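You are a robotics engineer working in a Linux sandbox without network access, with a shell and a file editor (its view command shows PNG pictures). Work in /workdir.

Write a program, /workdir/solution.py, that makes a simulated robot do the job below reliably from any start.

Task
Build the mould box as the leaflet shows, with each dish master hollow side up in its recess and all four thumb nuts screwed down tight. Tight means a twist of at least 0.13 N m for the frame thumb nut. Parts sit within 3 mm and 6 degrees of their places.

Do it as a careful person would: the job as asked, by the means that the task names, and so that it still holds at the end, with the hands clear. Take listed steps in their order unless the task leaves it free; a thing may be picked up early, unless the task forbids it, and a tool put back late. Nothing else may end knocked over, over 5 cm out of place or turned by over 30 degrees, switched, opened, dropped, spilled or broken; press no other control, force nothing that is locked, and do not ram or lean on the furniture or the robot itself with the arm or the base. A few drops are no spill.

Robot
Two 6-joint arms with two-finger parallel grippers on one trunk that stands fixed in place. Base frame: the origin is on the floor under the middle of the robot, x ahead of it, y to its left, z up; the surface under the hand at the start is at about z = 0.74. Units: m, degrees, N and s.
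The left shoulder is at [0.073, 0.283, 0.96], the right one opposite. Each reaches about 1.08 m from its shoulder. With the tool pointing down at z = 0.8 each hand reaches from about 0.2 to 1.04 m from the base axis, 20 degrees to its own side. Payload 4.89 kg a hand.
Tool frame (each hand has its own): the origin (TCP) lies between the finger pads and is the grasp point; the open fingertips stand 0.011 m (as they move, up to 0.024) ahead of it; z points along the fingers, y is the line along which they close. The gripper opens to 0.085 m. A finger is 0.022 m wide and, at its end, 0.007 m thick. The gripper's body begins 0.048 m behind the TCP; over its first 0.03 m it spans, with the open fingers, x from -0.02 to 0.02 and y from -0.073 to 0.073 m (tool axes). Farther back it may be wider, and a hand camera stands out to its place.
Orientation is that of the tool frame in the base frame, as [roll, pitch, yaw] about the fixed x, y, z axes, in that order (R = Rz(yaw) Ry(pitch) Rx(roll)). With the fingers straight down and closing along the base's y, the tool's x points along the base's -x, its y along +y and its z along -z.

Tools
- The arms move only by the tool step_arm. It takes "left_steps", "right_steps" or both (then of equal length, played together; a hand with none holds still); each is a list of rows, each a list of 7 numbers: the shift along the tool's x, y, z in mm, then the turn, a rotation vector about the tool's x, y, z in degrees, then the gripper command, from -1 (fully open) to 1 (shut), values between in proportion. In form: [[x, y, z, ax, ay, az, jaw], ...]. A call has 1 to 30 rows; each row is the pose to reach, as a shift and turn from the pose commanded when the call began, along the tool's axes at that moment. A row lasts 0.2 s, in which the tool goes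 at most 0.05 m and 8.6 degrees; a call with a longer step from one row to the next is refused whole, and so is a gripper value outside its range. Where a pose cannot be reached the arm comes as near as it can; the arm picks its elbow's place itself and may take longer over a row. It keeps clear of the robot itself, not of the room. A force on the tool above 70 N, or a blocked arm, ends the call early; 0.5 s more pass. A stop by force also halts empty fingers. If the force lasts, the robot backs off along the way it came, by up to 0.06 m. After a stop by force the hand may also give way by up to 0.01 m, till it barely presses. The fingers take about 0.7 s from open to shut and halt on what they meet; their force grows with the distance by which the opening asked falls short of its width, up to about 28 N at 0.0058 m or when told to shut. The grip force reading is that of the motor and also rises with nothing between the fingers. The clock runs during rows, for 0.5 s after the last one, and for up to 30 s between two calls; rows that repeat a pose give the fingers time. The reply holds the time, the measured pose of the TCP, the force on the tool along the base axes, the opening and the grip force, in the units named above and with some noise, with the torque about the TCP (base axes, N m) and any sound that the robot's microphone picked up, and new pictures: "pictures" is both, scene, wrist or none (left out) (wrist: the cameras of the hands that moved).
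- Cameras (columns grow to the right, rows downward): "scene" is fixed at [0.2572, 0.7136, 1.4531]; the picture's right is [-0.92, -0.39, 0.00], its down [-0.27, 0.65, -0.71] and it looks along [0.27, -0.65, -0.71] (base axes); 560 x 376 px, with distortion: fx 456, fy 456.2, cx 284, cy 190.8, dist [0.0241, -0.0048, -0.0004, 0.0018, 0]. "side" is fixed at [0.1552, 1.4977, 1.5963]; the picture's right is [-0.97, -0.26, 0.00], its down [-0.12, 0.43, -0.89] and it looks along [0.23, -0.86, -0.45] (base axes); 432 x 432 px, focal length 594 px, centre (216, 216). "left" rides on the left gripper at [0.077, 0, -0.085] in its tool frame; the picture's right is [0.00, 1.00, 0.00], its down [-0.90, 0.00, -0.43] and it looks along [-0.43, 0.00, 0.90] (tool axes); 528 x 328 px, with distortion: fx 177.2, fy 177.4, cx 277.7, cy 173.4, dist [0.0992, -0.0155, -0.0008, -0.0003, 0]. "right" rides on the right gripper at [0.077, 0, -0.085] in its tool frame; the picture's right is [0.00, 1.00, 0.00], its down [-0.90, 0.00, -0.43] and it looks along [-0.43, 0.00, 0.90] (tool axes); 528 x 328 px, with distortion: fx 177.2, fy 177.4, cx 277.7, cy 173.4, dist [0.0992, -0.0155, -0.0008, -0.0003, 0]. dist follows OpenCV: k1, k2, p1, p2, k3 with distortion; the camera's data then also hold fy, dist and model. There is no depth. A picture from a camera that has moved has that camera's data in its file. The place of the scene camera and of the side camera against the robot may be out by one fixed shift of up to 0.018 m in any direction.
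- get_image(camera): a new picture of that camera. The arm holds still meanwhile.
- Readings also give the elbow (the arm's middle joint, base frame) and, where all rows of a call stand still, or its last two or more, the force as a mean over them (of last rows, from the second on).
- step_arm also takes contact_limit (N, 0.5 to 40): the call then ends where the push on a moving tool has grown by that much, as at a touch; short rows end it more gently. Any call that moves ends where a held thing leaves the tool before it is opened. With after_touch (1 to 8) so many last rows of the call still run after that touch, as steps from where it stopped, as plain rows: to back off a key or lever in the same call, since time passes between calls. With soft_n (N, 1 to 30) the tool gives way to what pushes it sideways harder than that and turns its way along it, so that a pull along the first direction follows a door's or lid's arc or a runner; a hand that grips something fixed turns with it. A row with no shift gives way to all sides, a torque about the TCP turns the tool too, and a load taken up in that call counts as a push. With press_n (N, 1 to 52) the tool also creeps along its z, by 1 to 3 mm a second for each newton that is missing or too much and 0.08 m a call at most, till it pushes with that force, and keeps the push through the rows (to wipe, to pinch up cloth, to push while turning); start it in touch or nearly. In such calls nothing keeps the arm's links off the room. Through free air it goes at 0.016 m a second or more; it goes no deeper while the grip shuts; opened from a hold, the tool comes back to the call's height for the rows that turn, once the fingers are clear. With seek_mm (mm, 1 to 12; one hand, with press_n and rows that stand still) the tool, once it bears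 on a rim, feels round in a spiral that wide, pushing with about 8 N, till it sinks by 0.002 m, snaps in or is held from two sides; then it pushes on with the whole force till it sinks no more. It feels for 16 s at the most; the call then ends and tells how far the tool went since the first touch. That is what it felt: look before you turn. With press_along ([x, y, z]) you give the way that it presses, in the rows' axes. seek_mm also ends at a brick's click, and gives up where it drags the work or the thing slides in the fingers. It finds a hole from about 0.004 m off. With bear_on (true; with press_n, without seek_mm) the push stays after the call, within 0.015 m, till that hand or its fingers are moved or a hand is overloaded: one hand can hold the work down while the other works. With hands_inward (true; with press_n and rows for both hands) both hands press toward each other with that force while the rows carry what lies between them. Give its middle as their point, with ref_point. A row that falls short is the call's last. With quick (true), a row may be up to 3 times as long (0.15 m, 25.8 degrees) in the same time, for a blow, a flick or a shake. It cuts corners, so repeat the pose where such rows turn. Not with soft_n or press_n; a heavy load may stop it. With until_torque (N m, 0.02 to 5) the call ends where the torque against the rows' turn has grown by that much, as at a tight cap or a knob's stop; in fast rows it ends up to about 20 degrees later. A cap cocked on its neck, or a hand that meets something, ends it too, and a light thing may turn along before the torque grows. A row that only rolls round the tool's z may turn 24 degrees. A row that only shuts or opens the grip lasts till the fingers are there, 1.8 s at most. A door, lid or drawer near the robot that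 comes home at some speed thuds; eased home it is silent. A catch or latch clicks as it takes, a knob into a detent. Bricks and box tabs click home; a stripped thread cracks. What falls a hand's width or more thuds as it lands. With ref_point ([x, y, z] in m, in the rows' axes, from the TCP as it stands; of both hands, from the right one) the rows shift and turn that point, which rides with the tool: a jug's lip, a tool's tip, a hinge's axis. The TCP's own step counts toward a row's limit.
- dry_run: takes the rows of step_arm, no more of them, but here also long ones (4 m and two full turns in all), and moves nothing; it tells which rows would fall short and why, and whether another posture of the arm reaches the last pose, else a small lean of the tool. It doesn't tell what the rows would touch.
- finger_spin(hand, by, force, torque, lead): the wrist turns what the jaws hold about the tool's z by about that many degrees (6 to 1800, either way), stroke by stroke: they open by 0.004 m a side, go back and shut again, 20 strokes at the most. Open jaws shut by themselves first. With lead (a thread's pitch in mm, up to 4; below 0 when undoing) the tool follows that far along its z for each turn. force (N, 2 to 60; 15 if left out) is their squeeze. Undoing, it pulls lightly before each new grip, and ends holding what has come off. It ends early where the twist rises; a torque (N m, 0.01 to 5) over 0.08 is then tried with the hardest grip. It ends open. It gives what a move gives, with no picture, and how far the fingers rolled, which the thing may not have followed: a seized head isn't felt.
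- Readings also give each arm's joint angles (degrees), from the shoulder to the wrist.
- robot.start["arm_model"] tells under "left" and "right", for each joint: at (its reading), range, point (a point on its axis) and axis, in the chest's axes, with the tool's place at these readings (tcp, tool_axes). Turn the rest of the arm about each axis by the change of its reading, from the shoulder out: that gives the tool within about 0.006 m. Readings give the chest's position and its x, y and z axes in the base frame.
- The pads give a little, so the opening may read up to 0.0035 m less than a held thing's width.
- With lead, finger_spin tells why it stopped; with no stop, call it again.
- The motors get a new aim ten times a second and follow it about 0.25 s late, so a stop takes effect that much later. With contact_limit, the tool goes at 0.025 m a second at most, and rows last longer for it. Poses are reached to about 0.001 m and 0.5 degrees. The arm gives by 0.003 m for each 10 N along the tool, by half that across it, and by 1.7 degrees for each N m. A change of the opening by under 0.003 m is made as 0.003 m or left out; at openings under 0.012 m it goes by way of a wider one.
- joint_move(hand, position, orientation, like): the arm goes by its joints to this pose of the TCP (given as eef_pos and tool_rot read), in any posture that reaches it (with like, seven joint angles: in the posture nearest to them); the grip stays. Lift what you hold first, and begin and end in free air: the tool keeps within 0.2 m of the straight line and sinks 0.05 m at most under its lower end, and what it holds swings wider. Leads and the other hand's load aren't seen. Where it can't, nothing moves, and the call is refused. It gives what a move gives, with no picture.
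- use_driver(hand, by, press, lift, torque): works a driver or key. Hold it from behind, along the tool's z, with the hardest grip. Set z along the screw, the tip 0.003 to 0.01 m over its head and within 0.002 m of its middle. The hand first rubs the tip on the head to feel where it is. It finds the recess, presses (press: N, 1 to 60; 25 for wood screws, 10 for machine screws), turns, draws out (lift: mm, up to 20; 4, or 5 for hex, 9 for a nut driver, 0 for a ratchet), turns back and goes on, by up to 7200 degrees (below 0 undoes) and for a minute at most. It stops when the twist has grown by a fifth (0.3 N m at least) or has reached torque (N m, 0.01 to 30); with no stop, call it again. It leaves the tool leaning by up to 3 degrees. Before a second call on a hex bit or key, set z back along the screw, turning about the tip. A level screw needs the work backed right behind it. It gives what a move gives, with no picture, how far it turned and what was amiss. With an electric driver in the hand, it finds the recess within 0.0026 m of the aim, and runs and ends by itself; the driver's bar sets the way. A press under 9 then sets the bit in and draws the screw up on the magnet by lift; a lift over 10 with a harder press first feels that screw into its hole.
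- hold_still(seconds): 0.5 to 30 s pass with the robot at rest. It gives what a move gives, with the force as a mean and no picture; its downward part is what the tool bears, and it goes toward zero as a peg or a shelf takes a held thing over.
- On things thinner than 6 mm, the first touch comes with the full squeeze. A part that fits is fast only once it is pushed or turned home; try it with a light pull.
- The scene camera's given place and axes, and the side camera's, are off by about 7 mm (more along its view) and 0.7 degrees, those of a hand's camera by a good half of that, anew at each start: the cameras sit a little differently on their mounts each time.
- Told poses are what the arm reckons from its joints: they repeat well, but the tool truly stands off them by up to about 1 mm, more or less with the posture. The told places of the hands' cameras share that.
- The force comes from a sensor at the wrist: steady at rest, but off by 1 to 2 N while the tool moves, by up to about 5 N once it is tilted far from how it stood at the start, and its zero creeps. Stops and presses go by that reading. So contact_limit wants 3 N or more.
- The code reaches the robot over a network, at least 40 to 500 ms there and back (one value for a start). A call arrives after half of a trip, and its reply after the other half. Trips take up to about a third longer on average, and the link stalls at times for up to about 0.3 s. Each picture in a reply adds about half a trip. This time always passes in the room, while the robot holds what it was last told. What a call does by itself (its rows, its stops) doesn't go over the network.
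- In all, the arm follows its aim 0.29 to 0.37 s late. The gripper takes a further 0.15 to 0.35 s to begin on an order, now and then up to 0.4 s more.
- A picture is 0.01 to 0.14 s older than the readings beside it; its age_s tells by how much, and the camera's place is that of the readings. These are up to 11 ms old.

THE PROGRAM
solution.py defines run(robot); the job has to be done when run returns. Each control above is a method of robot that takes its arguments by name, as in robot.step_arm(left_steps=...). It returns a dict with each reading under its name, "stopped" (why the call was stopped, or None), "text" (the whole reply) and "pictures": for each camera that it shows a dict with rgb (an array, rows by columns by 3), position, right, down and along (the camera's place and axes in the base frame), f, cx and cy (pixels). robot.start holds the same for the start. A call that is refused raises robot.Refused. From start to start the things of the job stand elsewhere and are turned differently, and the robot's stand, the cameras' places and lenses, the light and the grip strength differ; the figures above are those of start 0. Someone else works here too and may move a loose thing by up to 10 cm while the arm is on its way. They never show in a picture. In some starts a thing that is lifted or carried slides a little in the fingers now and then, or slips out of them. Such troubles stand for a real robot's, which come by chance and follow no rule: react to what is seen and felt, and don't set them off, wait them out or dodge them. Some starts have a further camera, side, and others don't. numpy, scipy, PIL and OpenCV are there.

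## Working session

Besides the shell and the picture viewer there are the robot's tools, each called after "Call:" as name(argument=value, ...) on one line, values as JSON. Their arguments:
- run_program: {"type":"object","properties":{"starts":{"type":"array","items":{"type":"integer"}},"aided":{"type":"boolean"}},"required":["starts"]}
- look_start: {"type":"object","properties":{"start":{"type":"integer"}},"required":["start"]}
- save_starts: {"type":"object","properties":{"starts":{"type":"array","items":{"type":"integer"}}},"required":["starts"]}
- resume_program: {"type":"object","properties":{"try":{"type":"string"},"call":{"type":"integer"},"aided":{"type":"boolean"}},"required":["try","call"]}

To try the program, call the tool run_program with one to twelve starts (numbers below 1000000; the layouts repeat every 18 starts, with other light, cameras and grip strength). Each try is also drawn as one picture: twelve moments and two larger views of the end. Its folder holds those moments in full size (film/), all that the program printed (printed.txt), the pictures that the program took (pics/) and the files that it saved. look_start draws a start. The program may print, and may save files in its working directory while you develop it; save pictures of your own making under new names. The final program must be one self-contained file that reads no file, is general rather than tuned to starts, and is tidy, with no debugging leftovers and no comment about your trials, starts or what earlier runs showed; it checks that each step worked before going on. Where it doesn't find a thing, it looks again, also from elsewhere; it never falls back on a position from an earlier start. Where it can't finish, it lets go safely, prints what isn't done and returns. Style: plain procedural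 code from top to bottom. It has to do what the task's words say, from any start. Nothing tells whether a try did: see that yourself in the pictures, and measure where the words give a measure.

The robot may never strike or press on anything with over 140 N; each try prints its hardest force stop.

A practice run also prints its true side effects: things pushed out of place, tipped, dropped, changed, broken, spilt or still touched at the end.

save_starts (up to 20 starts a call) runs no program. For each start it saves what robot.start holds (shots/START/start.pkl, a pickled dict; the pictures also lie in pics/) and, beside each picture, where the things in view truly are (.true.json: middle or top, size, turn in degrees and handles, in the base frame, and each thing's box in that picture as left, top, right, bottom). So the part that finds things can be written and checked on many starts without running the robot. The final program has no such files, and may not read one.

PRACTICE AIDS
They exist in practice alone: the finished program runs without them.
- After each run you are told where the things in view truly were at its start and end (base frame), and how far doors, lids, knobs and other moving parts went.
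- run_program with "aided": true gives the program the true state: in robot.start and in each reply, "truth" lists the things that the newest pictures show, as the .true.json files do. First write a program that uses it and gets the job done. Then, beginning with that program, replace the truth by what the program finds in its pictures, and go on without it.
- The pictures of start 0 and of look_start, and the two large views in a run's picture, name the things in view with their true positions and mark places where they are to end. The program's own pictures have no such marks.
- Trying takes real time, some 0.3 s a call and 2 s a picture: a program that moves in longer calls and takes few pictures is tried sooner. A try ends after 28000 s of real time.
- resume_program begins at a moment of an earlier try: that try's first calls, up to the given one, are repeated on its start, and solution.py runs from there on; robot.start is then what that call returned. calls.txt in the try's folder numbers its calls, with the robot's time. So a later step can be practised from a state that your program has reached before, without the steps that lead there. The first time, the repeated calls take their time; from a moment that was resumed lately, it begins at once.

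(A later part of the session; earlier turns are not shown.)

```bash
cd /workdir && cat src/40_vision.py src/50_find.py src/55_colour.py
```

```text
# ---------------------------------------------------------------- pictures

def make_view(hand, picture):
    lens = np.array([[picture["f"], 0, picture["cx"]], [0, picture.get("fy", picture["f"]), picture["cy"]], [0, 0, 1]])
    rgb = np.float32(picture["rgb"])
    return SimpleNamespace(hand=hand, tool=tool(hand), opening=opening_of(hand), rgb=rgb, hsv=balanced(rgb), masks={},
                           lens=lens, bend=np.array(picture.get("dist", np.zeros(5)), float))


def look(hand):
    return make_view(hand, command("get_image", camera=hand)["pictures"][hand])


def told_mount(hand, picture):
    left, _, right = np.linalg.svd(np.column_stack([picture["right"], picture["down"], picture["along"]]))
    return inverse(tool(hand)) @ make_pose(1000 * np.array(picture["position"]), left @ right)


def camera_of(view):
    return view.tool @ world.mount[view.hand]


def project(view, points):
    local = carry(inverse(camera_of(view)), points)
    slope = local[..., :2] / np.maximum(local[..., 2:], 1.0)
    slope /= np.maximum(np.linalg.norm(slope, axis=-1, keepdims=True) / 2.2, 1)
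    x, y, square = slope[..., 0], slope[..., 1], (slope ** 2).sum(-1)
    k1, k2, p1, p2, k3 = view.bend
    gain = 1 + square * (k1 + square * (k2 + square * k3))
    u = x * gain + 2 * p1 * x * y + p2 * (square + 2 * x * x)
    v = y * gain + 2 * p2 * x * y + p1 * (square + 2 * y * y)
    return np.stack([view.lens[0, 0] * u + view.lens[0, 2], view.lens[1, 1] * v + view.lens[1, 2]], -1)


def at_level(view, pixels, z):
    """Where the lines of sight through the pixels meet a level plane."""
    slope = cv2.undistortPointsIter(np.reshape(pixels, (-1, 1, 2)).astype(float), view.lens, view.bend, None, None, (3, 20, 1e-6))
    camera = camera_of(view)
    sight = np.c_[slope[:, 0], np.ones(len(slope))] @ camera[:3, :3].T
    return camera[:3, 3] + sight * ((z - camera[2, 3]) / np.minimum(sight[:, 2:], -1e-3))


def in_picture(view, pixels, border=4):
    return ((pixels > border) & (pixels < np.array(view.rgb.shape[1::-1]) - 1 - border)).all(-1)


def sample(image, pixels, how=cv2.INTER_LINEAR):
    pixels = np.float32(pixels)
    return cv2.remap(image, pixels[..., 0], pixels[..., 1], how, borderMode=cv2.BORDER_REPLICATE)


# ---------------------------------------------------------------- fitting a shape to the edges in pictures

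MOUNT_SLACK = (6, 6, 6, 0.5, 0.5, 0.5)
EDGE_TRUST = 0.7


def visible_edges(view, shape, pose, others):
    """The shape's edge points in view: their numbers, pixels, directions across, and whether they stand alone."""
    edges, eye = moved_edges(pose, shape.edges), camera_of(view)[:3, 3]
    sight = eye - edges[:, :3]
    front, other_front = ((sight * edges[:, k:k + 3]).sum(1) > 0 for k in (6, 9))
    pixels = project(view, edges[:, :3])
    index = np.flatnonzero(np.where(edges[:, 12] > 0, front ^ other_front, front | other_front) & in_picture(view, pixels))
    screens = moved_solids(pose, shape.solids, -0.2) + moved_solids(view.tool, gripper_solids(round(view.opening))[:8], world.doubt[view.hand])
    index = index[~hidden(edges[index, :3], eye, screens + list(others))]
    pixels = pixels[index]
    across = unit(project(view, edges[index, :3] + 0.1 * edges[index, 3:6]) - pixels)[:, ::-1] * (1, -1)
    alone = np.ones(len(index), bool)
    pairs = cKDTree(pixels).query_pairs(3.0, output_type="ndarray")
    for one, other in (pairs.T, pairs.T[::-1]):
        alone[one[abs(((pixels[other] - pixels[one]) * across[one]).sum(1)) > 0.9]] = False
    return index, pixels, across, alone


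def match_edges(view, shape, pose, reach, others=()):
    """For each edge point in view, the nearest clear edge of the picture within reach (pixels)."""
    index, pixels, across, alone = visible_edges(view, shape, pose, others)
    offset, strength = np.zeros(len(index)), np.zeros(len(index))
    if len(index):
        steps = np.arange(-reach - 1.5, reach + 1.6, 0.5)
        line = pixels[:, None] + across[:, None] * steps[:, None]
        profile = sum(sample(view.rgb, line + side * across[:, None, ::-1] * (1, -1), cv2.INTER_CUBIC) for side in (-1, 0, 1)) / 3
        slope = 2 * np.linalg.norm(ndimage.gaussian_filter1d(profile, 1.1, axis=1, order=1), axis=2)
        before, middle, after = slope[:, :-2], slope[:, 1:-1], slope[:, 2:]
        merit = np.sqrt(middle) * np.exp(-(steps[1:-1] / reach) ** 2) * (middle > before) * (middle >= after) * (abs(steps[1:-1]) <= reach)
        pick = np.arange(len(index)), merit.argmax(1)
        bend = np.minimum(before[pick] - 2 * middle[pick] + after[pick], -1e-6)
        offset = steps[1:-1][pick[1]] + (0.25 * (before[pick] - after[pick]) / bend).clip(-0.25, 0.25)
        strength = ((middle[pick] - 2.5) / 8).clip(0, 1) * (merit[pick] > 0)
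    return SimpleNamespace(view=view, index=index, points=shape.edges[index, :3], pixels=pixels + across * offset[:, None],
                           across=across, offset=offset, strength=strength, weight=strength * np.where(alone, 1, 0.08))


def solve_pose(matches, pose, guess, slack, scale, mount_guess=None):
    """Brings the matched points onto their edges. Slack tells how far the pose may lie from the guess, axis by axis.
    With a guess for the camera's mount, that is corrected as well."""
    size = 6 if mount_guess is None else 12
    for _ in range(3):
        firm = 1 / np.r_[slack, MOUNT_SLACK][:size] ** 2
        hand = matches[0].view.hand
        lead = difference(guess, pose) if size == 6 else np.r_[difference(guess, pose), difference(mount_guess, world.mount[hand])]
        normal, pull = np.diag(firm), firm * lead
        for match in matches:
            points = carry(pose, match.points)
            pixels = project(match.view, points)
            miss = ((match.pixels - pixels) * match.across).sum(1)
            gain = np.stack([((project(match.view, points + 0.1 * axis) - pixels) * match.across).sum(1) for axis in np.eye(3)], 1) / 0.1
            rows = np.c_[gain, np.radians(np.cross(points - pose[:3, 3], gain))]
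            if size == 12:
                axes, eye = match.view.tool[:3, :3], camera_of(match.view)[:3, 3]
                rows = np.c_[rows, -gain @ axes, -np.radians(np.cross(points - eye, gain)) @ axes]
            weight = match.weight / (1 + (miss / scale) ** 2) * EDGE_TRUST
            normal, pull = normal + rows.T @ (rows * weight[:, None]), pull + rows.T @ (miss * weight)
        change = np.linalg.solve(normal, pull)
        pose = nudged(pose, change[:6])
        if size == 12:
            world.mount[hand] = nudged(world.mount[hand], change[6:])
    return pose


def support(matches):
    """The share of the edge points in view that lie on an edge of the picture."""
    total = sum((match.strength.clip(0, 0.5) * 2 * np.exp(-match.offset ** 2 / 1.5)).sum() for match in matches)
    return total / (sum(len(match.index) for match in matches) + 10)


def fit(views, shape, guess, slack, reaches=(5, 3, 2, 1.5), others=()):
    """The pose of a shape near the guess that fits the views best, and its support."""
    pose = guess
    for reach in reaches:
        pose = solve_pose([match_edges(view, shape, pose, reach, others) for view in views], pose, guess, slack, reach / 3)
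    return pose, support([match_edges(view, shape, pose, 2, others) for view in views])


def best_fit(views, shape, guesses, slack, reaches=(5, 3, 2, 1.5), others=()):
    return max((fit(views, shape, guess, slack, reaches, others) for guess in guesses), key=lambda pair: pair[1])


# ---------------------------------------------------------------- finding the base and the frame

def edge_map(views, z, low, high, cell):
    """The views' edges laid on a level plane. Each cell holds its edge's direction as a doubled angle."""
    x, y = np.meshgrid(np.arange(low[0], high[0], cell), np.arange(low[1], high[1], cell))
    points = np.dstack([x, y, np.full(x.shape, z)])
    total, weights = np.zeros(x.shape + (2,)), np.zeros(x.shape)
    for view in views:
        pixels = project(view, points)
        clear = in_picture(view, pixels) & (sample(gripper_mask(view), pixels) == 0)
        grey = cv2.GaussianBlur(sample(view.rgb, pixels).mean(2), (0, 0), 0.7)
        down, right = np.gradient(np.log(grey + 20))
        weight = clear / np.linalg.norm(points - camera_of(view)[:3, 3], axis=2) ** 4
        total += np.dstack([right ** 2 - down ** 2, 2 * right * down]) * (weight / (right ** 2 + down ** 2 + 0.03 ** 2))[..., None]
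        weights += weight
    return cv2.GaussianBlur(np.float32(total / np.maximum(weights, 1e-15)[..., None]), (0, 0), 1.0)


def covered_by(view, bodies, margin):
    """255 where one of the convex bodies, given by their corners, is in the picture, or within a margin of it."""
    mask = np.zeros(view.rgb.shape[:2], np.uint8)
    for corners in bodies:
        points = np.vstack([a + (corners - a) * part for a in corners for part in (0, 0.25, 0.5)])
        cv2.fillConvexPoly(mask, cv2.convexHull(np.int32(project(view, points).round())), 255)
    return cv2.dilate(mask, cv2.getStructuringElement(cv2.MORPH_ELLIPSE, (2 * margin + 1,) * 2))


def gripper_mask(view):
    """255 where the gripper may be in the picture."""
    pieces = [carry(view.tool, corners) for corners in gripper_pieces(view.opening)[:7]]
    return covered_by(view, pieces, int(3 * world.doubt[view.hand]))


def flat_candidates(views, shape, z, low, high, yaws):
    """For each yaw, the place in the area at which the shape's top edges match best: (merit, pose), the best first."""
    reach = 80
    cell = max(2.0, np.linalg.norm(shape.corners[:, :2], axis=1).max() / (reach - 1))
    field = edge_map(views, z, np.subtract(low, reach * cell), np.add(high, reach * cell + 1), cell)
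    level = shape.corners[:, 2].max()
    top = shape.edges[(abs(shape.edges[:, 2] - level) < 0.01) & (abs(shape.edges[:, 5]) < 0.5)]
    found = []
    for yaw in yaws:
        edges = moved_edges(flat(yaw=yaw), top)
        angle = 2 * np.arctan2(edges[:, 3], -edges[:, 4])
        stencil = np.zeros((2 * reach + 1, 2 * reach + 1, 2), np.float32)
        cells = np.round(edges[:, :2] / cell).astype(int) + reach
        np.add.at(stencil, (cells[:, 1], cells[:, 0]), np.c_[np.cos(angle), np.sin(angle)] / len(top))
        _, merit, _, place = cv2.minMaxLoc(cv2.matchTemplate(field, stencil, cv2.TM_CCORR))
        found.append((merit, flat(low[0] + place[0] * cell, low[1] + place[1] * cell, z - level, yaw)))
    return sorted(found, key=lambda pair: -pair[0])


def find_flat(views, shape, z, slack, others=(), low=(250, -600), high=(900, 600)):
    """The pose of a level thing whose top is at a known height, somewhere in an area, and its support."""
    yaws = np.arange(-90, 90, 1.5) if shape.sides == 2 else np.arange(-45, 45, 1.5)
    starts = [pose for _, pose in flat_candidates(views, shape, z, low, high, yaws)[:2]]
    turns = (0, 90, 180, 270) if shape.sides == 1 else (0,)
    return best_fit(views, shape, [pose @ flat(yaw=turn) for pose in starts for turn in turns], slack, (7, 5, 3, 2, 1.5), others)


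def calibrate(views, base):
    """Finds how a hand's camera really sits on its mount, from views of the base all round. Gives the base's pose."""
    hand, shape = views[0].hand, SHAPES["base"]
    told, matches = world.mount[hand], []
    for view in views:
        yaws = yaw_of(base) + np.arange(-3, 3.1, 1.5)
        rough = flat_candidates([view], shape, base[2, 3], base[:2, 3] - 36, base[:2, 3] + 36, yaws)[0][1]
        pose, backing = fit([view], shape, rough, (5, 5, 10, 2, 2, 3), (8, 5, 3, 2))
        if backing > 0.3:
            matches.append(match_edges(view, shape, pose, 2))
    if len(matches) < 3:
        raise Trouble("the base is not seen well enough")
    guess, slack = flat(*base[:2, 3], BASE_TOP, yaw_of(base)), (30, 30, 2, 2, 2, 5)
    for scale in (20, 4, 1):
        base = solve_pose(matches, base, guess, slack, scale, told)
    world.doubt[hand] = 2.0
    for reach in (3, 2, 1.5):
        base = solve_pose([match_edges(view, shape, base, reach) for view in views], base, guess, slack, reach / 3, told)
    return base


# ---------------------------------------------------------------- finding the coloured parts

COLOURS = {"red": (-14, 11, 0.30), "orange": (15, 31, 0.45), "brass": (31, 66, 0.36), "yellow": (35, 66, 0.36),
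           "green": (95, 150, 0.22), "teal": (158, 198, 0.24), "blue": (206, 240, 0.33), "purple": (250, 295, 0.19)}
COMPASS = polygon(16, 1)
OVER = make_pose(axes=spin((180, 0, 0)))


def balanced(rgb):
    """Hue, saturation and brightness, with the camera's colour cast taken out."""
    smooth = cv2.GaussianBlur(rgb, (0, 0), 0.7)
    gain = np.ones(3, np.float32)
    for limit in (0.25, 0.12):
        hsv = cv2.cvtColor(smooth * gain, cv2.COLOR_RGB2HSV)
        grey = smooth[(hsv[..., 1] < limit) & (hsv[..., 2] > 70) & (hsv[..., 2] < 245)].sum(0) + 1
        gain = np.float32(grey.mean() / grey)
    return cv2.cvtColor(smooth * gain, cv2.COLOR_RGB2HSV)


def colour_mask(view, colour):
    if colour not in view.masks:
        low, high, pure = COLOURS[colour]
        hue, saturation, brightness = np.moveaxis(view.hsv, 2, 0)
        mask = np.uint8(((hue - low) % 360 < high - low) & (saturation > pure) & (saturation * brightness > 11))
        view.masks[colour] = np.uint8(ndimage.binary_fill_holes(cv2.morphologyEx(mask, cv2.MORPH_CLOSE, np.ones((3, 3)))))
    return view.masks[colour]


def outline_field(view, colour):
    """For each pixel its distance outside the colour's patches, and whether the view is free there."""
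    mask = colour_mask(view, colour)
    outside, inside = (cv2.distanceTransform(side, cv2.DIST_L2, 5) for side in (1 - mask, mask))
    distance = cv2.GaussianBlur(np.where(mask, 1 - inside, outside).clip(-99, 99), (0, 0), 0.8)
    return distance, np.float32(gripper_mask(view) == 0)


def fit_outlines(views, shape, places, axes, level, scales=(12, 8, 8, 6, 4, 4, 3, 2, 2, 1.5, 1.5)):
    """Moves many trial poses at once till the shape's outline lies on that of its colour. Gives each one's cost and pose."""
    fields = [outline_field(view, shape.colour) for view in views]
    for scale in scales:
        corners = places[:, None] + shape.corners @ axes.transpose(0, 2, 1)
        normal, pull, cost = np.diag([0.1, 0.1, 1e6, 1e6, 1e6, 0.01] if level else [0.1] * 3 + [0.01] * 3), 0, 0
        for view, (distance, free) in zip(views, fields):
            rim = np.take_along_axis(corners, (project(view, corners) @ COMPASS.T).argmax(1)[..., None], 1)
            sides = np.roll(rim, 1, 1) - rim
            rim, length = np.hstack([rim + 0.2 * sides, rim + 0.8 * sides]), np.tile(np.linalg.norm(sides, axis=2), 2)
            pixels, part = project(view, rim), length / length.sum(1, keepdims=True) / len(views)
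            miss, seen = sample(distance, pixels), sample(free, pixels) * in_picture(view, pixels)
            gain = np.stack([sample(distance, project(view, rim + 0.5 * axis)) - miss for axis in np.eye(3)], -1) / 0.5
            rows = np.concatenate([gain, np.radians(np.cross(rim - places[:, None], gain))], -1)
            loose = np.where(miss > 0, 2.5, 1) * scale
            weighted = (rows * (50 * part * seen / (1 + (miss / loose) ** 2))[..., None]).transpose(0, 2, 1)
            normal, pull = normal + weighted @ rows, pull - weighted @ miss[..., None]
            cost = cost + (part * (seen * loose ** 2 * np.log1p((miss / loose) ** 2) + 1 - seen)).sum(1)
        change = np.linalg.solve(normal, pull)[..., 0].clip(-12, 12)
        places, axes = places + change[:, :3], spin(change[:, 3:]) @ axes
    return cost, [make_pose(*pair) for pair in zip(places, axes)]


def trial_poses(shape, seed, level):
    """Places and axes about the seed: upright on the table or the mat, or else leaning or on the side."""
    yaws, shifts = np.arange(0, 360 / shape.sides, 20.0), np.r_[[[0, 0, 0]], at_height(polygon(6, 9), 0)]
    if level:
        places = [np.r_[seed[:2], z - shape.corners[:, 2].min()] + shift for z in (TABLE, MAT) for shift in shifts]
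        return np.repeat(places, len(yaws), 0), np.array([spin((0, 0, yaw)) for _ in places for yaw in yaws])
    leans = [(20, way) for way in range(0, 360, 90)] + [(lean, way) for lean in (55, 90) for way in range(0, 360, 30)]
    axes = np.array([spin((0, 0, way)) @ spin((0, lean, 0)) @ spin((0, 0, yaw - way * (lean < 45))) for lean, way in leans for yaw in yaws])
    return seed + np.resize(0.7 * shifts, (len(axes), 3)), axes


def gap_between(shape, pose, other):
    """How far apart two poses of a shape are, where its symmetry counts for nothing."""
    return cKDTree(carry(pose, shape.corners)).query(carry(other, shape.corners))[0].max()


def hollow_side_up(views, shape, pose):
    """The pose, or the same turned over: a dish as its inner rim shows, anything else with its z upward."""
    both = sorted((pose, pose @ OVER), key=tilt_of)
    rims = [[match_edges(view, shape, way, 2) for view in views] for way in both]
    merits = [(support(matches) - 0.4) * sum(len(match.index) for match in matches) for matches in rims]
    return both[int(shape.hollow and merits[1] > merits[0])]


def settled(views, shape, pose, others=()):
    """Fits the pose anew as one that rests on the table or the mat, and level if it nearly is."""
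    slack = np.array([3, 3, 3, 8, 8, 8.0])
    upright = pose[:3, abs(pose[2, :3]).argmax()]
    tilt = np.cross(upright * np.sign(upright[2]), UP)
    if np.linalg.norm(tilt) * np.ptp(carry(pose, shape.corners)[:, :2], axis=0).max() < 0.72 * (MAT - TABLE):
        pose, slack[3:5] = nudged(pose, np.r_[0, 0, 0, np.degrees(tilt)]), 0.2
    for level in (TABLE, MAT):
        gap = level - carry(pose, shape.corners)[:, 2].min()
        if abs(gap) < 3.5:
            pose, slack[2] = raised(pose, gap), 0.3
    return fit(views, shape, pose, slack, (2, 1.5), others)


def best_outlines(views, shape, seed, level, count):
    """So many different poses whose outlines match best."""
    costs, poses = fit_outlines(views, shape, *trial_poses(shape, seed, level), level)
    best = []
    for number in np.argsort(costs):
        if len(best) < count and costs[number] < 2.5 * costs.min() + 0.5 and all(gap_between(shape, poses[number], old) > 3 for old in best):
            best.append(poses[number])
    return best


def find_coloured(views, shape, seed, others=()):
    """The pose of a coloured part near the seed, and a mark for how well its edges and its outline match."""
    level = [fit(views, shape, pose, (3, 3, 0.3, 0.2, 0.2, 10), (3, 2), others)[0] for pose in best_outlines(views, shape, seed, True, 3)]
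    tipped = [nudged(level[0], np.r_[0, 0, MAT + 9 - level[0][2, 3], lean, 0]) for lean in polygon(8, 16)] if shape.hollow else []
    free = [fit(views, shape, pose, (3, 3, 3, 10, 10, 10), (4, 3, 2), others)[0] for pose in tipped + best_outlines(views, shape, seed, False, 5)]
    poses, backing = map(np.array, zip(*(settled(views, shape, hollow_side_up(views, shape, pose), others) for pose in level + free)))
    costs = fit_outlines(views, shape, poses[:, :3, 3], poses[:, :3, :3], False, [1.5])[0]
    afloat = np.array([abs(carry(pose, shape.corners)[:, 2].min() - np.array([TABLE, MAT])).min() > 2 for pose in poses])
    marks = backing - 0.05 * costs - 0.1 * afloat + 0.04 * (abs(poses[:, 2, 2]) > 0.999)
    return poses[marks.argmax()], marks.max()
```

```bash
cd /workdir && cat src/60_things.py src/65_survey.py src/70_plan.py
```

```text
# ---------------------------------------------------------------- keeping track of the things on the table

SMALL_PARTS = {"round dish": 1, "hexagonal dish": 1, "square dish": 1, "triangular dish": 1, "post": 4, "nut": 4}


def add_thing(kind, pose):
    """A thing that has been built in has a seat: its pose on the base."""
    world.things.append(SimpleNamespace(kind=kind, shape=SHAPES[kind], pose=pose, seat=None))
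    return world.things[-1]


def forget(thing):
    world.things = [other for other in world.things if other is not thing]


def things_of(kind):
    return [thing for thing in world.things if thing.kind == kind]


def neighbours(place, radius, but=None):
    return [thing for thing in world.things if thing is not but
            and np.linalg.norm(thing.pose[:2, 3] - place[:2]) < radius + np.linalg.norm(thing.shape.corners[:, :2], axis=1).max()]


def screens_at(place, but=None, radius=70):
    """The solids that may hide something at this place."""
    return [planes for thing in neighbours(place, radius, but) if thing.kind != "mat"
            for planes in moved_solids(thing.pose, thing.shape.solids, -0.5)]


def clear_views(views, place, others=()):
    """The views that show a place, the nearest first."""
    def shows(view):
        pixel = project(view, place[None])
        return (in_picture(view, pixel, 12)[0] and not sample(gripper_mask(view), pixel[None])[0, 0]
                and not hidden(place[None], camera_of(view)[:3, 3], others)[0])
    return sorted(filter(shows, views), key=lambda view: np.linalg.norm(camera_of(view)[:3, 3] - place))


def colour_share(view, thing):
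    """How much of the thing's place in the picture has its colour; None where too little of it can be seen."""
    points = carry(thing.pose, 0.8 * thing.shape.edges[::3, :3])
    pixels = project(view, points)
    seen = in_picture(view, pixels) & (sample(gripper_mask(view), pixels[None])[0] == 0)
    seen &= ~hidden(points, camera_of(view)[:3, 3], screens_at(thing.pose[:3, 3], thing))
    return sample(colour_mask(view, thing.shape.colour), pixels[None, seen]).mean() if seen.mean() > 0.5 else None


def stray_patches(view, kind):
    """The places of the patches that have this kind's colour and about its size, and that no known thing accounts for."""
    shape, eye = SHAPES[kind], camera_of(view)[:3, 3]
    known = [carry(thing.pose, thing.shape.corners) for thing in world.things if thing.shape.colour or thing.kind == "rack"]
    free = (covered_by(view, known, 3) | gripper_mask(view)) == 0
    count, _, boxes, middles = cv2.connectedComponentsWithStats(colour_mask(view, shape.colour) & free)
    size, patches = np.ptp(shape.corners, axis=0), []
    for area, middle in zip(boxes[1:, 4], middles[1:]):
        place = at_level(view, middle, MAT + size[2] / 2 - 3)[0]
        on_mat, distance = carry(inverse(world.mat.pose), place), np.linalg.norm(place - eye)
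        share = area * (distance / view.lens[0, 0]) ** 2 * (unit(place - eye) @ camera_of(view)[:3, 2]) ** 3 / size[:2].prod()
        if 0.3 < share < (2 if kind == "nut" else 6) and -225 < on_mat[0] < 230 and abs(on_mat[1]) < 560 and distance < 450:
            patches.append((distance, place))
    return patches


def notice(views):
    """Drops the small parts that the views no longer show, and adds those that they newly show."""
    for thing in world.things:
        if thing.kind in SMALL_PARTS and thing.seat is None:
            near = [view for view in views[-1:] if np.linalg.norm(camera_of(view)[:3, 3] - thing.pose[:3, 3]) < 330]
            if any(share is not None and share < 0.25 for share in (colour_share(view, thing) for view in near)):
                forget(thing)
    for kind, count in SMALL_PARTS.items():
        tried = []
        while len(things_of(kind)) + (world.carrying == kind) < count and len(tried) < 12:
            patches = sorted((patch for view in views for patch in stray_patches(view, kind)), key=lambda patch: patch[0])
            seeds = [place for _, place in patches if all(np.linalg.norm(place - old) > 5 for old in tried)]
            if not seeds:
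                break
            tried.append(seeds[0])
            others = screens_at(seeds[0])
            shown = clear_views(views, seeds[0], others)[:4]
            if len(shown) > 1:
                pose, mark = find_coloured(shown, SHAPES[kind], seeds[0], others)
                if mark > 0.35 and clearance(carry(pose, 0.6 * SHAPES[kind].corners), others) > 0:
                    add_thing(kind, pose)


def find_panels(views):
    """The dividers and walls that stand in the slots of the rack."""
    for slot in np.arange(-130, 131, 52):
        marks = []
        for kind in ("orange divider", "teal divider", "wall"):
            shape = SHAPES[kind]
            pose = world.rack.pose @ flat(slot, 0, -12 - shape.corners[:, 2].min(), 90)
            shown, others = clear_views(views, pose[:3, 3] + 20 * UP)[:4], screens_at(pose[:3, 3])
            guesses = [pose @ flat(0, shift) for shift in (-4, 0, 4)]
            pose, backing = best_fit(shown, shape, guesses, (2, 2, 0.3, 0.5, 0.5, 0.5), (3, 2, 1.5), others)
            thing = SimpleNamespace(shape=shape, pose=pose)
            share = np.mean([colour_share(view, thing) or 0 for view in shown]) if shape.colour else 0.3
            marks.append((share, backing, kind, pose))
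        _, backing, kind, pose = max(marks, key=lambda mark: mark[0])
        if backing > 0.3:
            add_thing(kind, pose)


# ---------------------------------------------------------------- looking round

SIDE = {"left": 1, "right": -1}


def use(hand):
    """Takes the other hand out of the way."""
    other = HANDS[1 - HANDS.index(hand)]
    if other not in world.parked:
        travel(other, pointing_down((400, 430 * SIDE[other], TABLE + 320)))
    world.parked = {other}


def view_from(hand, pose):
    use(hand)
    move(hand, pose, rest=1) if min(pose[2, 3], world.aim[hand][2, 3]) > LOW_TRAVEL else travel(hand, pose, rest=1)
    return look(hand)


def aimed_at(hand, target, distance, heading=0, lean=0):
    """The tool pose from which the hand's camera looks at the target."""
    pose = pointing_down((0, 0, 0), heading, lean)
    camera = pose @ world.mount[hand]
    return shifted(pose, target - camera[:3, 3] - distance * camera[:3, 2])


def overview(hand):
    return [view_from(hand, pointing_down((x, 220 * SIDE[hand], TABLE + 250), 0, -5)) for x in (360, 600)]


def views_round_base(hand, base):
    stations = ((0, -15, 270, 30), (-75, -15, 250, 25), (75, -15, 250, 25), (0, 10, 240, -10), (0, -25, 190, 20))
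    return [view_from(hand, aimed_at(hand, base[:3, 3] + spin((0, 0, heading)) @ (ahead, 0, 0), distance, heading, lean))
            for heading, lean, distance, ahead in stations]


def sweep(hand, shift=0):
    """Close views over this hand's half of the mat."""
    views = []
    for x, y in ((-90, 60), (-90, 220), (-90, 380), (110, 360), (110, 190)):
        place = carry(world.mat.pose, (x + shift / 2, SIDE[hand] * (y + shift), 165))
        views.append(view_from(hand, pointing_down(np.maximum(place, (335, -900, 0)), 0, -12)))
    return views


def survey():
    views = overview("right") + overview("left")
    base, backing = find_flat(views, SHAPES["base"], BASE_TOP, (10, 10, 3, 1, 1, 3))
    if backing < 0.25:
        raise Trouble("the base is not found")
    found = []
    for hand in HANDS:
        round_base = views_round_base(hand, base)
        found.append(calibrate(round_base, base))
        views += round_base
        if hand == "left":
            world.mat = add_thing("mat", find_flat(views[:4], SHAPES["mat"], MAT, LEVEL)[0])
        views += sweep(hand)
    world.base = add_thing("base", nudged(found[0], difference(found[1], found[0]) / 2))
    add_thing("frame", find_flat(views[:4], SHAPES["frame"], MAT + 20, LEVEL)[0])
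    world.rack = add_thing("rack", world.mat.pose @ flat(0, -285, 13))
    find_panels(views)
    notice(views)


# ---------------------------------------------------------------- choosing a hand and a grasp

LEANS = np.arange(-180, 180, 15.0)


def pinches_of(kind):
    """Where the fingers may close on a part: (spot, heading, width, how far the tips reach past the spot, cost)."""
    sides = SHAPES[kind].sides
    headings = np.arange(0, 360, max(360 / sides, 15)) + 90
    if kind == "triangular dish":
        return [(spin((0, 0, heading)) @ (0, 7, z), heading + turn, 42, 3, abs(z)) for heading in headings for turn in (0, 180) for z in (0, 4, -4)]
    if "dish" in kind:
        width = {4: 40, 6: 44}.get(sides, 46)
        return [((0, 0, z), heading, width, 3, abs(z)) for heading in headings for z in (0, 4, -4)]
    if kind == "post":
        return [((0, 0, z), heading, 26, reach, 8 - reach) for heading in headings for z in (12, -12) for reach in (8, 0)]
    if kind == "nut":
        return [((0, 0, 0), heading, 22, reach, 3 * (3 - reach)) for heading in headings for reach in (3, 1, -1)]
    if kind == "frame":
        return [(spin((0, 0, heading)) @ (x, 88, 0), heading + turn, 24, 7, abs(x) / 5) for heading in headings for turn in (0, 180) for x in (0, 30, -30)]
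    return [((x, 0, 15), heading, 6, 8, abs(x) / 5) for heading in (0, 180) for x in (0, 21, -21)]


@cache
def grasps_of(kind):
    grasps = []
    for spot, heading, width, reach, cost in pinches_of(kind):
        for lean in LEANS:
            depth = reach + 4 * abs(np.sin(np.radians(lean))) * (kind != "nut")
            pose = backed(pointing_down(spot, heading, lean), fingertip(width) - depth)
            grasps.append(SimpleNamespace(pose=pose, width=width, cost=cost, straight=lean % 180 == 0))
    return grasps


def same_looking(kind):
    """The turns that leave a part as it was."""
    turns = [flat(yaw=yaw) for yaw in np.arange(0, 360, max(360 / SHAPES[kind].sides, 30))]
    return turns + [turn @ OVER for turn in turns if kind in ("post", "nut", "wall", "frame")]


def strain(hand, poses):
    """How awkward tool poses are for an arm; infinite where it is no use trying."""
    wrist = poses[..., :3, 3] - 220 * poses[..., :3, 2]
    radius = np.hypot(wrist[..., 0] - 60, wrist[..., 1] - 420 * SIDE[hand])
    lean = np.degrees(np.arccos(np.clip(-poses[..., 2, 2], -1, 1)))
    turn = abs(np.degrees(np.arctan2(-poses[..., 1, 0] - poses[..., 0, 1], poses[..., 1, 1] - poses[..., 0, 0])))
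    cost = lean + np.maximum(radius - 760, 0) / 4 + np.maximum(320 - radius, 0) / 3 + turn / 15 + np.maximum(turn - 100, 0) / 2
    return np.where((lean < 62) & (turn < 140) & (radius < 900) & (radius > 170), cost, np.inf)


def room_for(pose, opening, but=None):
    """The gripper's least distance from the table, the leaflet and the things about it."""
    corners = carry(pose, np.vstack(gripper_pieces(opening)))
    leaflet = solid(np.array([(x + back, y, z) for x, z in ((225, -9), (285, 250)) for back in (0, 150) for y in (-330, 480)]))
    room = min(corners[:, 2].min() - TABLE, clearance(corners, moved_solids(world.mat.pose, [leaflet])) + 10)
    for thing in neighbours(pose[:3, 3], 130, but):
        points = carry(inverse(pose) @ thing.pose, thing.shape.edges[:, :3])
        room = min(room, clearance(corners, moved_solids(thing.pose, thing.shape.solids)),
                   clearance(points[points[:, 2] < 40], gripper_solids(round(opening))))
    return room


def crowding(room):
    return np.inf if room < 0.8 else 25 * max(0, 1 / room - 1 / 7)


def approach_of(thing, grasp):
    """The opening with which to come down on a part, and how tight it is there."""
    pose = thing.pose @ grasp.pose
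    shut = room_for(pose, grasp.width, thing)
    return min((crowding(min(shut, room_for(pose, grasp.width + spare, thing))) + 2 * (16 - spare), grasp.width + spare) for spare in (16, 11, 7))


def plan_move(thing, goals, hands=HANDS, straight=False):
    """The best way to take a part to one of the goals, each a pose and a cost; None if there is no way."""
    grasps = [grasp for grasp in grasps_of(thing.kind) if grasp.straight or not straight]
    poses, queue = np.array([grasp.pose for grasp in grasps]), []
    targets = [(goal, turn, cost) for goal, cost in goals for turn in same_looking(thing.kind)]
    for hand in hands:
        first = strain(hand, thing.pose @ poses) + [grasp.cost for grasp in grasps] + 3 * (hand in world.parked)
        for number, (goal, turn, cost) in enumerate(targets):
            costs = first + 1.5 * strain(hand, goal @ turn @ poses) + cost
            queue += [(costs[which], False, hand, which, number) for which in np.flatnonzero(np.isfinite(costs))]
    heapq.heapify(queue)
    approaches, releases, refused = {}, {}, []
    while queue and len(refused) < 25:
        cost, checked, hand, which, number = heapq.heappop(queue)
        grasp, goal = grasps[which], targets[number][0] @ targets[number][1]
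        pick, place = thing.pose @ grasp.pose, goal @ grasp.pose
        key = place.round(1).tobytes()
        if not checked:
            if which not in approaches:
                approaches[which] = approach_of(thing, grasp)
            if key not in releases and np.isfinite(approaches[which][0]):
                releases[key] = crowding(min(room_for(place, grasp.width + spare, thing) for spare in (0, 8)))
            if np.isfinite(approaches[which][0]) and np.isfinite(releases[key]):
                heapq.heappush(queue, (cost + approaches[which][0] + releases[key], True, hand, which, number))
        elif not any(hand == who and np.linalg.norm(difference(pose, bad)) < 12 for who, bad in refused for pose in (pick, place)):
            use(hand)
            way_in = overhead(world.aim[hand], backed(pick, 70)) + [pick]
            if not in_reach(hand, way_in):
                refused.append((hand, pick))
            elif not in_reach(hand, way_in + overhead(pick, place)):
                refused.append((hand, place))
            else:
                return SimpleNamespace(hand=hand, grasp=grasp, opening=approaches[which][1], goal=goal, target=targets[number], cost=cost)
    return None


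def resting_places(thing):
    """Free spots on the mat that suit both arms, with the part upright, or on its side if it has to be turned over."""
    lies = np.eye(4) if tilt_of(thing.pose) < 110 else make_pose(axes=spin((0, 90, 0)))
    size, spots = np.linalg.norm(thing.shape.corners[:, :2], axis=1).max(), []
    for x in np.arange(-130, 131, 20):
        for y in np.arange(-180, 361, 20):
            place = carry(world.mat.pose, (x, y, 0))
            solids = [planes for other in neighbours(place, 90, thing) if other.kind != "mat" for planes in moved_solids(other.pose, other.shape.solids)]
            room = clearance(place + np.outer((7, 16), UP), solids) - size
            cost = max(strain(hand, pointing_down(place)) for hand in HANDS) + 2 * max(0, 50 - room)
            if room > 15 and np.isfinite(cost):
                spots.append((cost + np.linalg.norm(place - thing.pose[:3, 3]) / 40, tuple(place)))
    lowest = carry(lies, thing.shape.corners)[:, 2].min()
    yaws = np.arange(0, 360 if tilt_of(lies) else max(360 / thing.shape.sides, 30), 30)
    return [(flat(*place[:2], MAT - lowest, yaw) @ lies, cost) for cost, place in sorted(spots)[:9:4] for yaw in yaws]
```

```bash
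cd /workdir && cat src/80_handle.py src/90_job.py dev/log.py dev/run1.py dev/mkstate.py dev/off.py dev/build.sh dev/bias.py; cat tmp/x.py
```

```text
# ---------------------------------------------------------------- picking up

def refit(thing, views):
    """Measures a loose thing anew. Tells whether it is still there."""
    others = screens_at(thing.pose[:3, 3], thing)
    if thing.kind in SMALL_PARTS:
        pose, mark = find_coloured(views, thing.shape, thing.pose[:3, 3], others)
    else:
        guesses = [thing.pose @ flat(*shift) for shift in ((0, 0), (0, 3), (0, -3), (4, 0), (-4, 0))]
        pose, mark = best_fit(views, thing.shape, guesses, (3, 3, 0.3, 0.3, 0.3, 1), (4, 3, 2, 1.5), others)
    if mark > 0.4:
        thing.pose = min((pose @ turn for turn in same_looking(thing.kind)), key=lambda way: np.linalg.norm(difference(way, thing.pose)[3:]))
    return mark > 0.4


def standoff(pose):
    """The pose backed off till the fingertips are above anything that may stand on the table."""
    return backed(pose, max(40, (MAT + 85 - pose[2, 3]) / -pose[2, 2]))


def side_view(hand, thing, pose):
    """A second view of a thing, from well beside the one that the given tool pose has."""
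    eye = (pose @ world.mount[hand])[:3, 3]
    stations = [pointing_down((*thing.pose[:2, 3], TABLE + 130), heading) for heading in range(-90, 91, 30)]
    return view_from(hand, min(stations, key=lambda station: strain(hand, station) + crowding(room_for(station, OPEN) - 10)
                               - min(np.linalg.norm((station @ world.mount[hand])[:2, 3] - eye[:2]), 120) / 3))


def pick_up(thing, goals, straight=False):
    """Takes a part so that it can go to one of the goals. Gives the plan, or None if there is no way."""
    plan = plan_move(thing, goals, straight=straight)
    if plan is None:
        return None
    hand = plan.hand
    world.opening[hand] = OPEN
    views = [side_view(hand, thing, standoff(thing.pose @ plan.grasp.pose))]
    for _ in range(3):
        over = standoff(thing.pose @ plan.grasp.pose)
        views.append(view_from(hand, over))
        if not refit(thing, views[:1] + views[-1:]):
            forget(thing)
            notice(views)
            raise Trouble(f"the {thing.kind} is not where it was")
        notice(views)
        plan = plan_move(thing, goals, [hand], straight)
        if plan is None:
            raise Trouble(f"the {thing.kind} lies otherwise than it seemed")
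        if np.linalg.norm(difference(standoff(thing.pose @ plan.grasp.pose), over)) < 35:
            break
    grip = thing.pose @ plan.grasp.pose
    move(hand, standoff(grip), pace=12, opening=plan.opening, rest=3)
    if not steer(hand, backed(grip, 25), grip, pace=5, contact_limit=6):
        move(hand, standoff(grip), pace=15)
        raise Trouble(f"the fingers met something on the way to the {thing.kind}")
    move(hand, opening=0)
    if abs(opening_of(hand) - plan.grasp.width + 1) > 3.5:
        let_go(hand, plan.opening)
        raise Trouble(f"the grip missed the {thing.kind}")
    plan.kind, plan.shape, plan.held = thing.kind, thing.shape, inverse(tool(hand)) @ thing.pose
    forget(thing)
    world.carrying = thing.kind
    move(hand, raised(world.aim[hand], 20), pace=7)
    return plan


def let_go(hand, opening):
    move(hand, opening=opening)
    move(hand, backed(world.aim[hand], 30), pace=8)
    move(hand, standoff(world.aim[hand]), pace=20, rest=1)
    world.carrying = None


def check_hold(plan):
    if opening_of(plan.hand) < plan.grasp.width - 4.5:
        world.carrying = None
        raise Trouble(f"the {plan.kind} has slipped out of the fingers")


def measure_hold(plan, view):
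    """Finds how the part sits in the fingers now."""
    inside = SimpleNamespace(**{**vars(view), "tool": np.eye(4)})
    slack = (2, 0.5, 0.7, 0.5, 1.5, 0.5)
    plan.held, backing = fit([inside], plan.shape, plan.held, slack, (4, 3, 2, 1.5))
    return backing


# ---------------------------------------------------------------- building in

def built_shape():
    """The base together with what has been built onto it."""
    parts = [(np.eye(4), world.base.shape)] + [(thing.seat, thing.shape) for thing in world.things if thing.seat is not None]
    return make_shape(np.vstack([moved_edges(seat, shape.edges) for seat, shape in parts]),
                      [planes for seat, shape in parts for planes in moved_solids(seat, shape.solids)], world.base.shape.corners, 1)


def measure_base(views, others=()):
    loose = [planes for thing in neighbours(world.base.pose[:3, 3], 50) if thing.seat is None and thing.kind in SMALL_PARTS
             for planes in moved_solids(thing.pose, thing.shape.solids)]
    return fit(views, built_shape(), world.base.pose, (2, 2, 0.7, 0.06, 0.06, 0.3), (4, 3, 2, 1.5), loose + list(others))


def line_up(plan, seat, height):
    """Looks at the part and the base together. Gives the tool pose that puts the part on its seat."""
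    hand = plan.hand
    check_hold(plan)
    view = look(hand)
    held = measure_hold(plan, view)
    base, backing = measure_base([view], moved_solids(view.tool @ plan.held, plan.shape.solids, 1.5))
    note("line_up", plan, held, base, backing)
    return base @ seat @ inverse(plan.held)


def build_in(plan, seat, entry):
    hand = plan.hand
    goal = world.base.pose @ seat @ inverse(plan.held)
    travel(hand, raised(goal, entry + 25), rest=1)
    goal = line_up(plan, seat, entry + 25)
    steer(hand, raised(goal, entry + 3), pace=8, rest=1)
    goal = line_up(plan, seat, entry + 3)
    for shift in np.r_[[[0, 0]], polygon(4, 0.6) @ spin((0, 0, 45))[:2, :2], polygon(8, 1.5)]:
        aim = shifted(goal, np.r_[shift, 0])
        steer(hand, raised(aim, entry + 2), pace=8)
        steer(hand, raised(aim, -4), pace=3, contact_limit=4)
        left = tool(hand)[2, 3] - goal[2, 3]
        note("insert", plan, shift, left)
        if left < 2:
            break
    else:
        raise Trouble(f"the {plan.kind} does not go in")
    let_go(hand, plan.grasp.width + 8)
    move(hand, opening=OPEN)
    view = look(hand)
    base, _ = measure_base([view], moved_solids(world.base.pose @ seat, plan.shape.solids, 1.5))
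    thing = add_thing(plan.kind, base @ seat)
    pose, backing = fit([view], plan.shape, thing.pose, (1.5, 1.5, 0.5, 0.5, 0.5, 3), (3, 2, 1.5), screens_at(thing.pose[:3, 3], thing))
    thing.seat = inverse(base) @ pose
    thing.pose = world.base.pose @ thing.seat
    note("placed", plan, difference(thing.seat, seat), backing)


def set_down(plan):
    hand = plan.hand
    travel(hand, raised(plan.goal @ inverse(plan.held), 30), rest=1)
    check_hold(plan)
    view = look(hand)
    measure_hold(plan, view)
    goal = plan.goal @ inverse(plan.held)
    steer(hand, raised(goal, 10), raised(goal, -6), pace=3, contact_limit=3)
    let_go(hand, plan.grasp.width + 10)
    add_thing(plan.kind, plan.goal)


# ---------------------------------------------------------------- the job

STEPS = (
    ("round dish", 6, [flat(-40, 40, 6)]),
    ("hexagonal dish", 6, [flat(40, 40, 6)]),
    ("square dish", 6, [flat(-40, -40, 6)]),
    ("triangular dish", 6, [flat(46.5, -42, 6)]),
    ("orange divider", 6, [flat(0, 0, 17)]),
    ("teal divider", 40, [flat(0, 0, 17, 90)]),
    ("post", 68.5, [flat(STUD * x, STUD * y, 23) for x, y in CORNERS]),
    ("wall", 50, [flat(yaw=yaw) @ flat(0, STUD, 25) for yaw in (0, 90, 180, 270)]),
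    ("frame", 14.5, [flat(0, 0, 54)]),
    ("nut", 6.5, [flat(STUD * x, STUD * y, 64) for x, y in CORNERS]),
)


def free_seats(kind, seats):
    taken = [thing.seat[:2, 3] for thing in things_of(kind) if thing.seat is not None]
    return [seat for seat in seats if all(np.linalg.norm(seat[:2, 3] - place) > 20 for place in taken)]


def fetch_and_fit(kind, entry, seats):
    loose = [thing for thing in things_of(kind) if thing.seat is None]
    if not loose:
        raise Trouble(f"no {kind} is found")
    thing = max(loose, key=lambda thing: -thing.pose[0, 3] / 100 - tilt_of(thing.pose))
    plan = None if tilt_of(thing.pose) > 30 else pick_up(thing, [(world.base.pose @ seat, 0) for seat in seats], kind == "nut")
    if plan:
        note("plan", plan)
        build_in(plan, inverse(world.base.pose) @ plan.goal, entry)
    else:
        plan = pick_up(thing, resting_places(thing))
        if not plan:
            raise Trouble(f"the {kind} cannot be gripped where it lies")
        note("relay", plan)
        set_down(plan)


def wake(robot):
    world.robot, world.now = robot, dict(robot.start)
    world.aim = {hand: tool(hand) for hand in HANDS}
    world.opening, world.doubt = dict.fromkeys(HANDS, OPEN), dict.fromkeys(HANDS, 8.0)
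    world.mount = {hand: told_mount(hand, robot.start["pictures"][hand]) for hand in HANDS}
    world.things, world.parked, world.carrying = [], set(), None


import pickle, time, traceback
np.set_printoptions(precision=1, suppress=True, linewidth=200)
LOG, OUT = [], open("notes.txt", "w")
def say(*a): print("%5.0f" % world.now["t"], *a, file=OUT, flush=True)
_look = look
def look(hand):
    v = _look(hand); v.truth = world.now.get("truth"); v.t = world.now["t"]; v.mount = world.mount[hand]
    LOG.append(SimpleNamespace(**{**vars(v), "rgb": np.uint8(v.rgb), "hsv": None, "masks": {}})); return v
_command = command
def command(control, **a):
    r = _command(control, **a)
    if r.get("stopped"): say("   stop:", str(r["stopped"])[:150])
    for k in r:
        if "sound" in k or "heard" in k or "reach" in k: say("   ", k, str(r[k])[:150])
    return r
def note(what, plan, *a):
    h = plan.hand
    if what in ("plan", "relay"):
        say(what, plan.kind, h, "cost %.0f" % plan.cost, "open", plan.opening, "width %.1f" % opening_of(h), "heading %.0f lean %.0f" % (heading_of(tool(h)), lean_of(tool(h))), "-> heading %.0f" % heading_of(plan.goal @ plan.grasp.pose), plan.goal[:3, 3]); plan.first = plan.held
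    elif what == "line_up":
        LOG[-1].held, LOG[-1].kind, LOG[-1].base = plan.held, plan.kind, a[1]
        say("  look", len(LOG) - 1, "held", difference(plan.held, plan.first), "%.2f" % a[0], "base", difference(a[1], world.base.pose), "%.2f" % a[2])
    else:
        say(" ", what, *[("%.2f" % x if isinstance(x, float) else x) for x in a], force_on(h))
def dump(name="log.pkl"):
    pickle.dump((LOG, world.mount, [(t.kind, t.pose, t.seat) for t in world.things]), open(name, "wb"))
def run(robot):
    wake(robot)
    try:
        survey(); say("base", world.base.pose[:3,3], yaw_of(world.base.pose), tilt_of(world.base.pose), len(world.things))
        for kind, entry, seats in STEPS[:9]:
            for _ in range(3 * len(seats) + 1):
                if not free_seats(kind, seats): break
                try: fetch_and_fit(kind, entry, free_seats(kind, seats))
                except Trouble as e:
                    say("TROUBLE", e)
                    if world.carrying: return
            else: return
    finally: dump()
import sys,pickle,base64
L,M,TH=pickle.load(open(sys.argv[1]+'/log.pkl','rb'))
s=base64.b64encode(pickle.dumps(({h:m.tolist() for h,m in M.items()},[(k,p.tolist(),None if s is None else s.tolist()) for k,p,s in TH]))).decode()
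open('/workdir/tmp/state.py','w').write(f'''
def restore(robot):
    import base64
    world.robot, world.now = robot, dict(robot.start)
    M,TH=pickle.loads(base64.b64decode("{s}"))
    world.aim={{h:tool(h) for h in HANDS}}; world.opening={{h:min(OPEN,opening_of(h)) for h in HANDS}}; world.doubt=dict.fromkeys(HANDS,2.0)
    world.mount={{h:np.array(m) for h,m in M.items()}}; world.things,world.parked,world.carrying=[],set(),None
    for k,p,s in TH:
        t=add_thing(k,np.array(p)); t.seat=None if s is None else np.array(s)
        if k in("base","mat","rack"): setattr(world,k,t)
def brief(r): return " | ".join(l for l in r["text"].split("\\n") if not any(w in l[:22] for w in ("truth","elbow","joint","chest","eef","tool_rot","right_" if "left" in HAND else "left_")))[:900]
''')
import glob,sys,pickle,time,os
sys.path.insert(0,'/workdir/dev')
from geo import save,mont
exec(''.join(open(f).read() for f in sorted(glob.glob('/workdir/src/*.py'))))
np.set_printoptions(precision=1,suppress=True,linewidth=220)
STARTS=[1,2,3,5,6,8,9,11,15,16,17]
def dataset(s,cal=True):
    V,M=pickle.load(open(f'/workdir/runs/{"006" if s==17 else "007"}_start{s}/log.pkl','rb'))
    for v in V: v.rgb=np.float32(v.rgb); v.hsv=balanced(v.rgb); v.masks={}
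    world.mount=dict(M); world.doubt={h:8.0 for h in HANDS}
    if cal: world.mount,world.base=pickle.load(open(f'/workdir/tmp/cal_{s}.pkl','rb')); world.doubt={h:2.0 for h in HANDS}
    T={}
    for v in V:
        for t in v.truth: T[t['name'],tuple(np.round(t['centre'],3))]=t
    return V,list(T.values())
def overlay(view,items,scale=3,margin=12,others=(),crop=True):
    im=cv2.resize(np.uint8(view.rgb),None,fx=scale,fy=scale,interpolation=cv2.INTER_CUBIC); al=[]
    for shape,pose in items:
        idx,px,ac,alone=visible_edges(view,shape,pose,others); q=(px+.5)*scale-.5; al.append(q)
        for (u,v),a in zip(q,alone): cv2.circle(im,(int(u*16),int(v*16)),11,(255,255,255) if a else (255,0,255),-1,cv2.LINE_AA,4)
    q=np.vstack(al) if al else []
    if crop and len(q):
        a=np.maximum(q.min(0)-margin*scale,0).astype(int); b=(q.max(0)+margin*scale).astype(int); im=im[a[1]:b[1],a[0]:b[0]]
    return im
NAME={'round dish master':'round dish','hexagonal dish master':'hexagonal dish','square dish master':'square dish','triangular dish master':'triangular dish','grooved corner post':'post','wall panel':'wall','top frame':'frame','orange divider':'orange divider','teal divider':'teal divider','mould box base':'base'}
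def wake(V):
    for v in V: v.rgb=np.float32(v.rgb); v.hsv=balanced(v.rgb); v.masks={}
    return V
def truth_of(V):
    T={}
    for v in V:
        for t in v.truth or []: T[t['name'],tuple(np.round(t['centre'],3))]=t
    return list(T.values())
#!/bin/bash
# usage: build.sh [extra files]  -> solution.py
cd /workdir; cat src/*.py "$@" > solution.py; python3 -m py_compile solution.py
exec(open('dev/off.py').read())
V,world.mount,TH=pickle.load(open(sys.argv[1]+'/log.pkl','rb')); wake(V); world.doubt={h:2.0 for h in HANDS}
ims=[]
for i,v in enumerate(V):
    if not hasattr(v,'held'): continue
    P=v.tool@v.held; sh=SHAPES[v.kind]
    c=carry(P,(sh.corners.max(0)+sh.corners.min(0))/2)
    t=min([t for t in v.truth if NAME.get(t['name'])==v.kind],key=lambda t:np.linalg.norm(1000*np.array(t['centre'])-c))
    b=[t for t in v.truth if 'base' in t['name']][0]
    R=v.tool[:3,:3]
    print(i,v.hand[0],v.kind[:6].ljust(6),'part err',(c-1000*np.array(t['centre']))@R,'base err',(v.base[:3,3]-1000*np.array(b['centre'])+[0,0,21])@R,'rel',(c-1000*np.array(t['centre'])-(v.base[:3,3]-1000*np.array(b['centre'])+[0,0,21]))@R)
    if i in map(int,sys.argv[2:]):
        im=overlay(v,[(sh,P),(SHAPES['base'],v.base)],3,crop=False)
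        u=(project(v,P[:3,3])*3).astype(int); ims.append(im[max(0,u[1]-250):u[1]+250,u[0]-250:u[0]+250])
if ims: save('tmp/a.png',mont(ims,3))
HAND="left"
def run(robot):
    restore(robot)
    try:
        seat=flat(-STUD,-STUD,64)
        thing=[t for t in things_of("nut") if t.seat is None][-1]
        plan=pick_up(thing,[(world.base.pose@seat,0)],True); note("plan",plan); hand=plan.hand
        goal=pointing_down((0,0,0),80); goal=shifted(goal,(world.base.pose@seat)[:3,3]-(goal@plan.held)[:3,3])
        seat2=inverse(world.base.pose)@goal@plan.held
        travel(hand,raised(goal,14),rest=1); goal=line_up(plan,seat2,0)
        steer(hand,raised(goal,-2),pace=2,contact_limit=3); say("touch",tool(hand)[2,3]-goal[2,3],force_on(hand))
        for by in (60,150,170,200,340,600,900,100):
            r=command("finger_spin",hand=hand,by=by,force=15,torque=0.2,lead=1.0); world.aim[hand]=tool(hand); world.opening[hand]=opening_of(hand)
            say("spin",by,difference(tool(hand),goal)[:3],"%.0f"%heading_of(tool(hand)),r["left_joint angles"][-1],brief(r)[100:])
            move(hand,make_pose(world.aim[hand][:3,3],goal[:3,:3]))
        move(hand,opening=0)
        for k in range(8):
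            r=command("step_arm",left_steps=[[0,0,0,0,0,0.5,1]]*3); say("twist",heading_of(tool(hand)),r["left_torque"],r["stopped"])
            if abs(r["left_torque"][2])>0.22: break
        world.aim[hand]=tool(hand)
        let_go(hand,36); look(hand)
    finally: dump()
```

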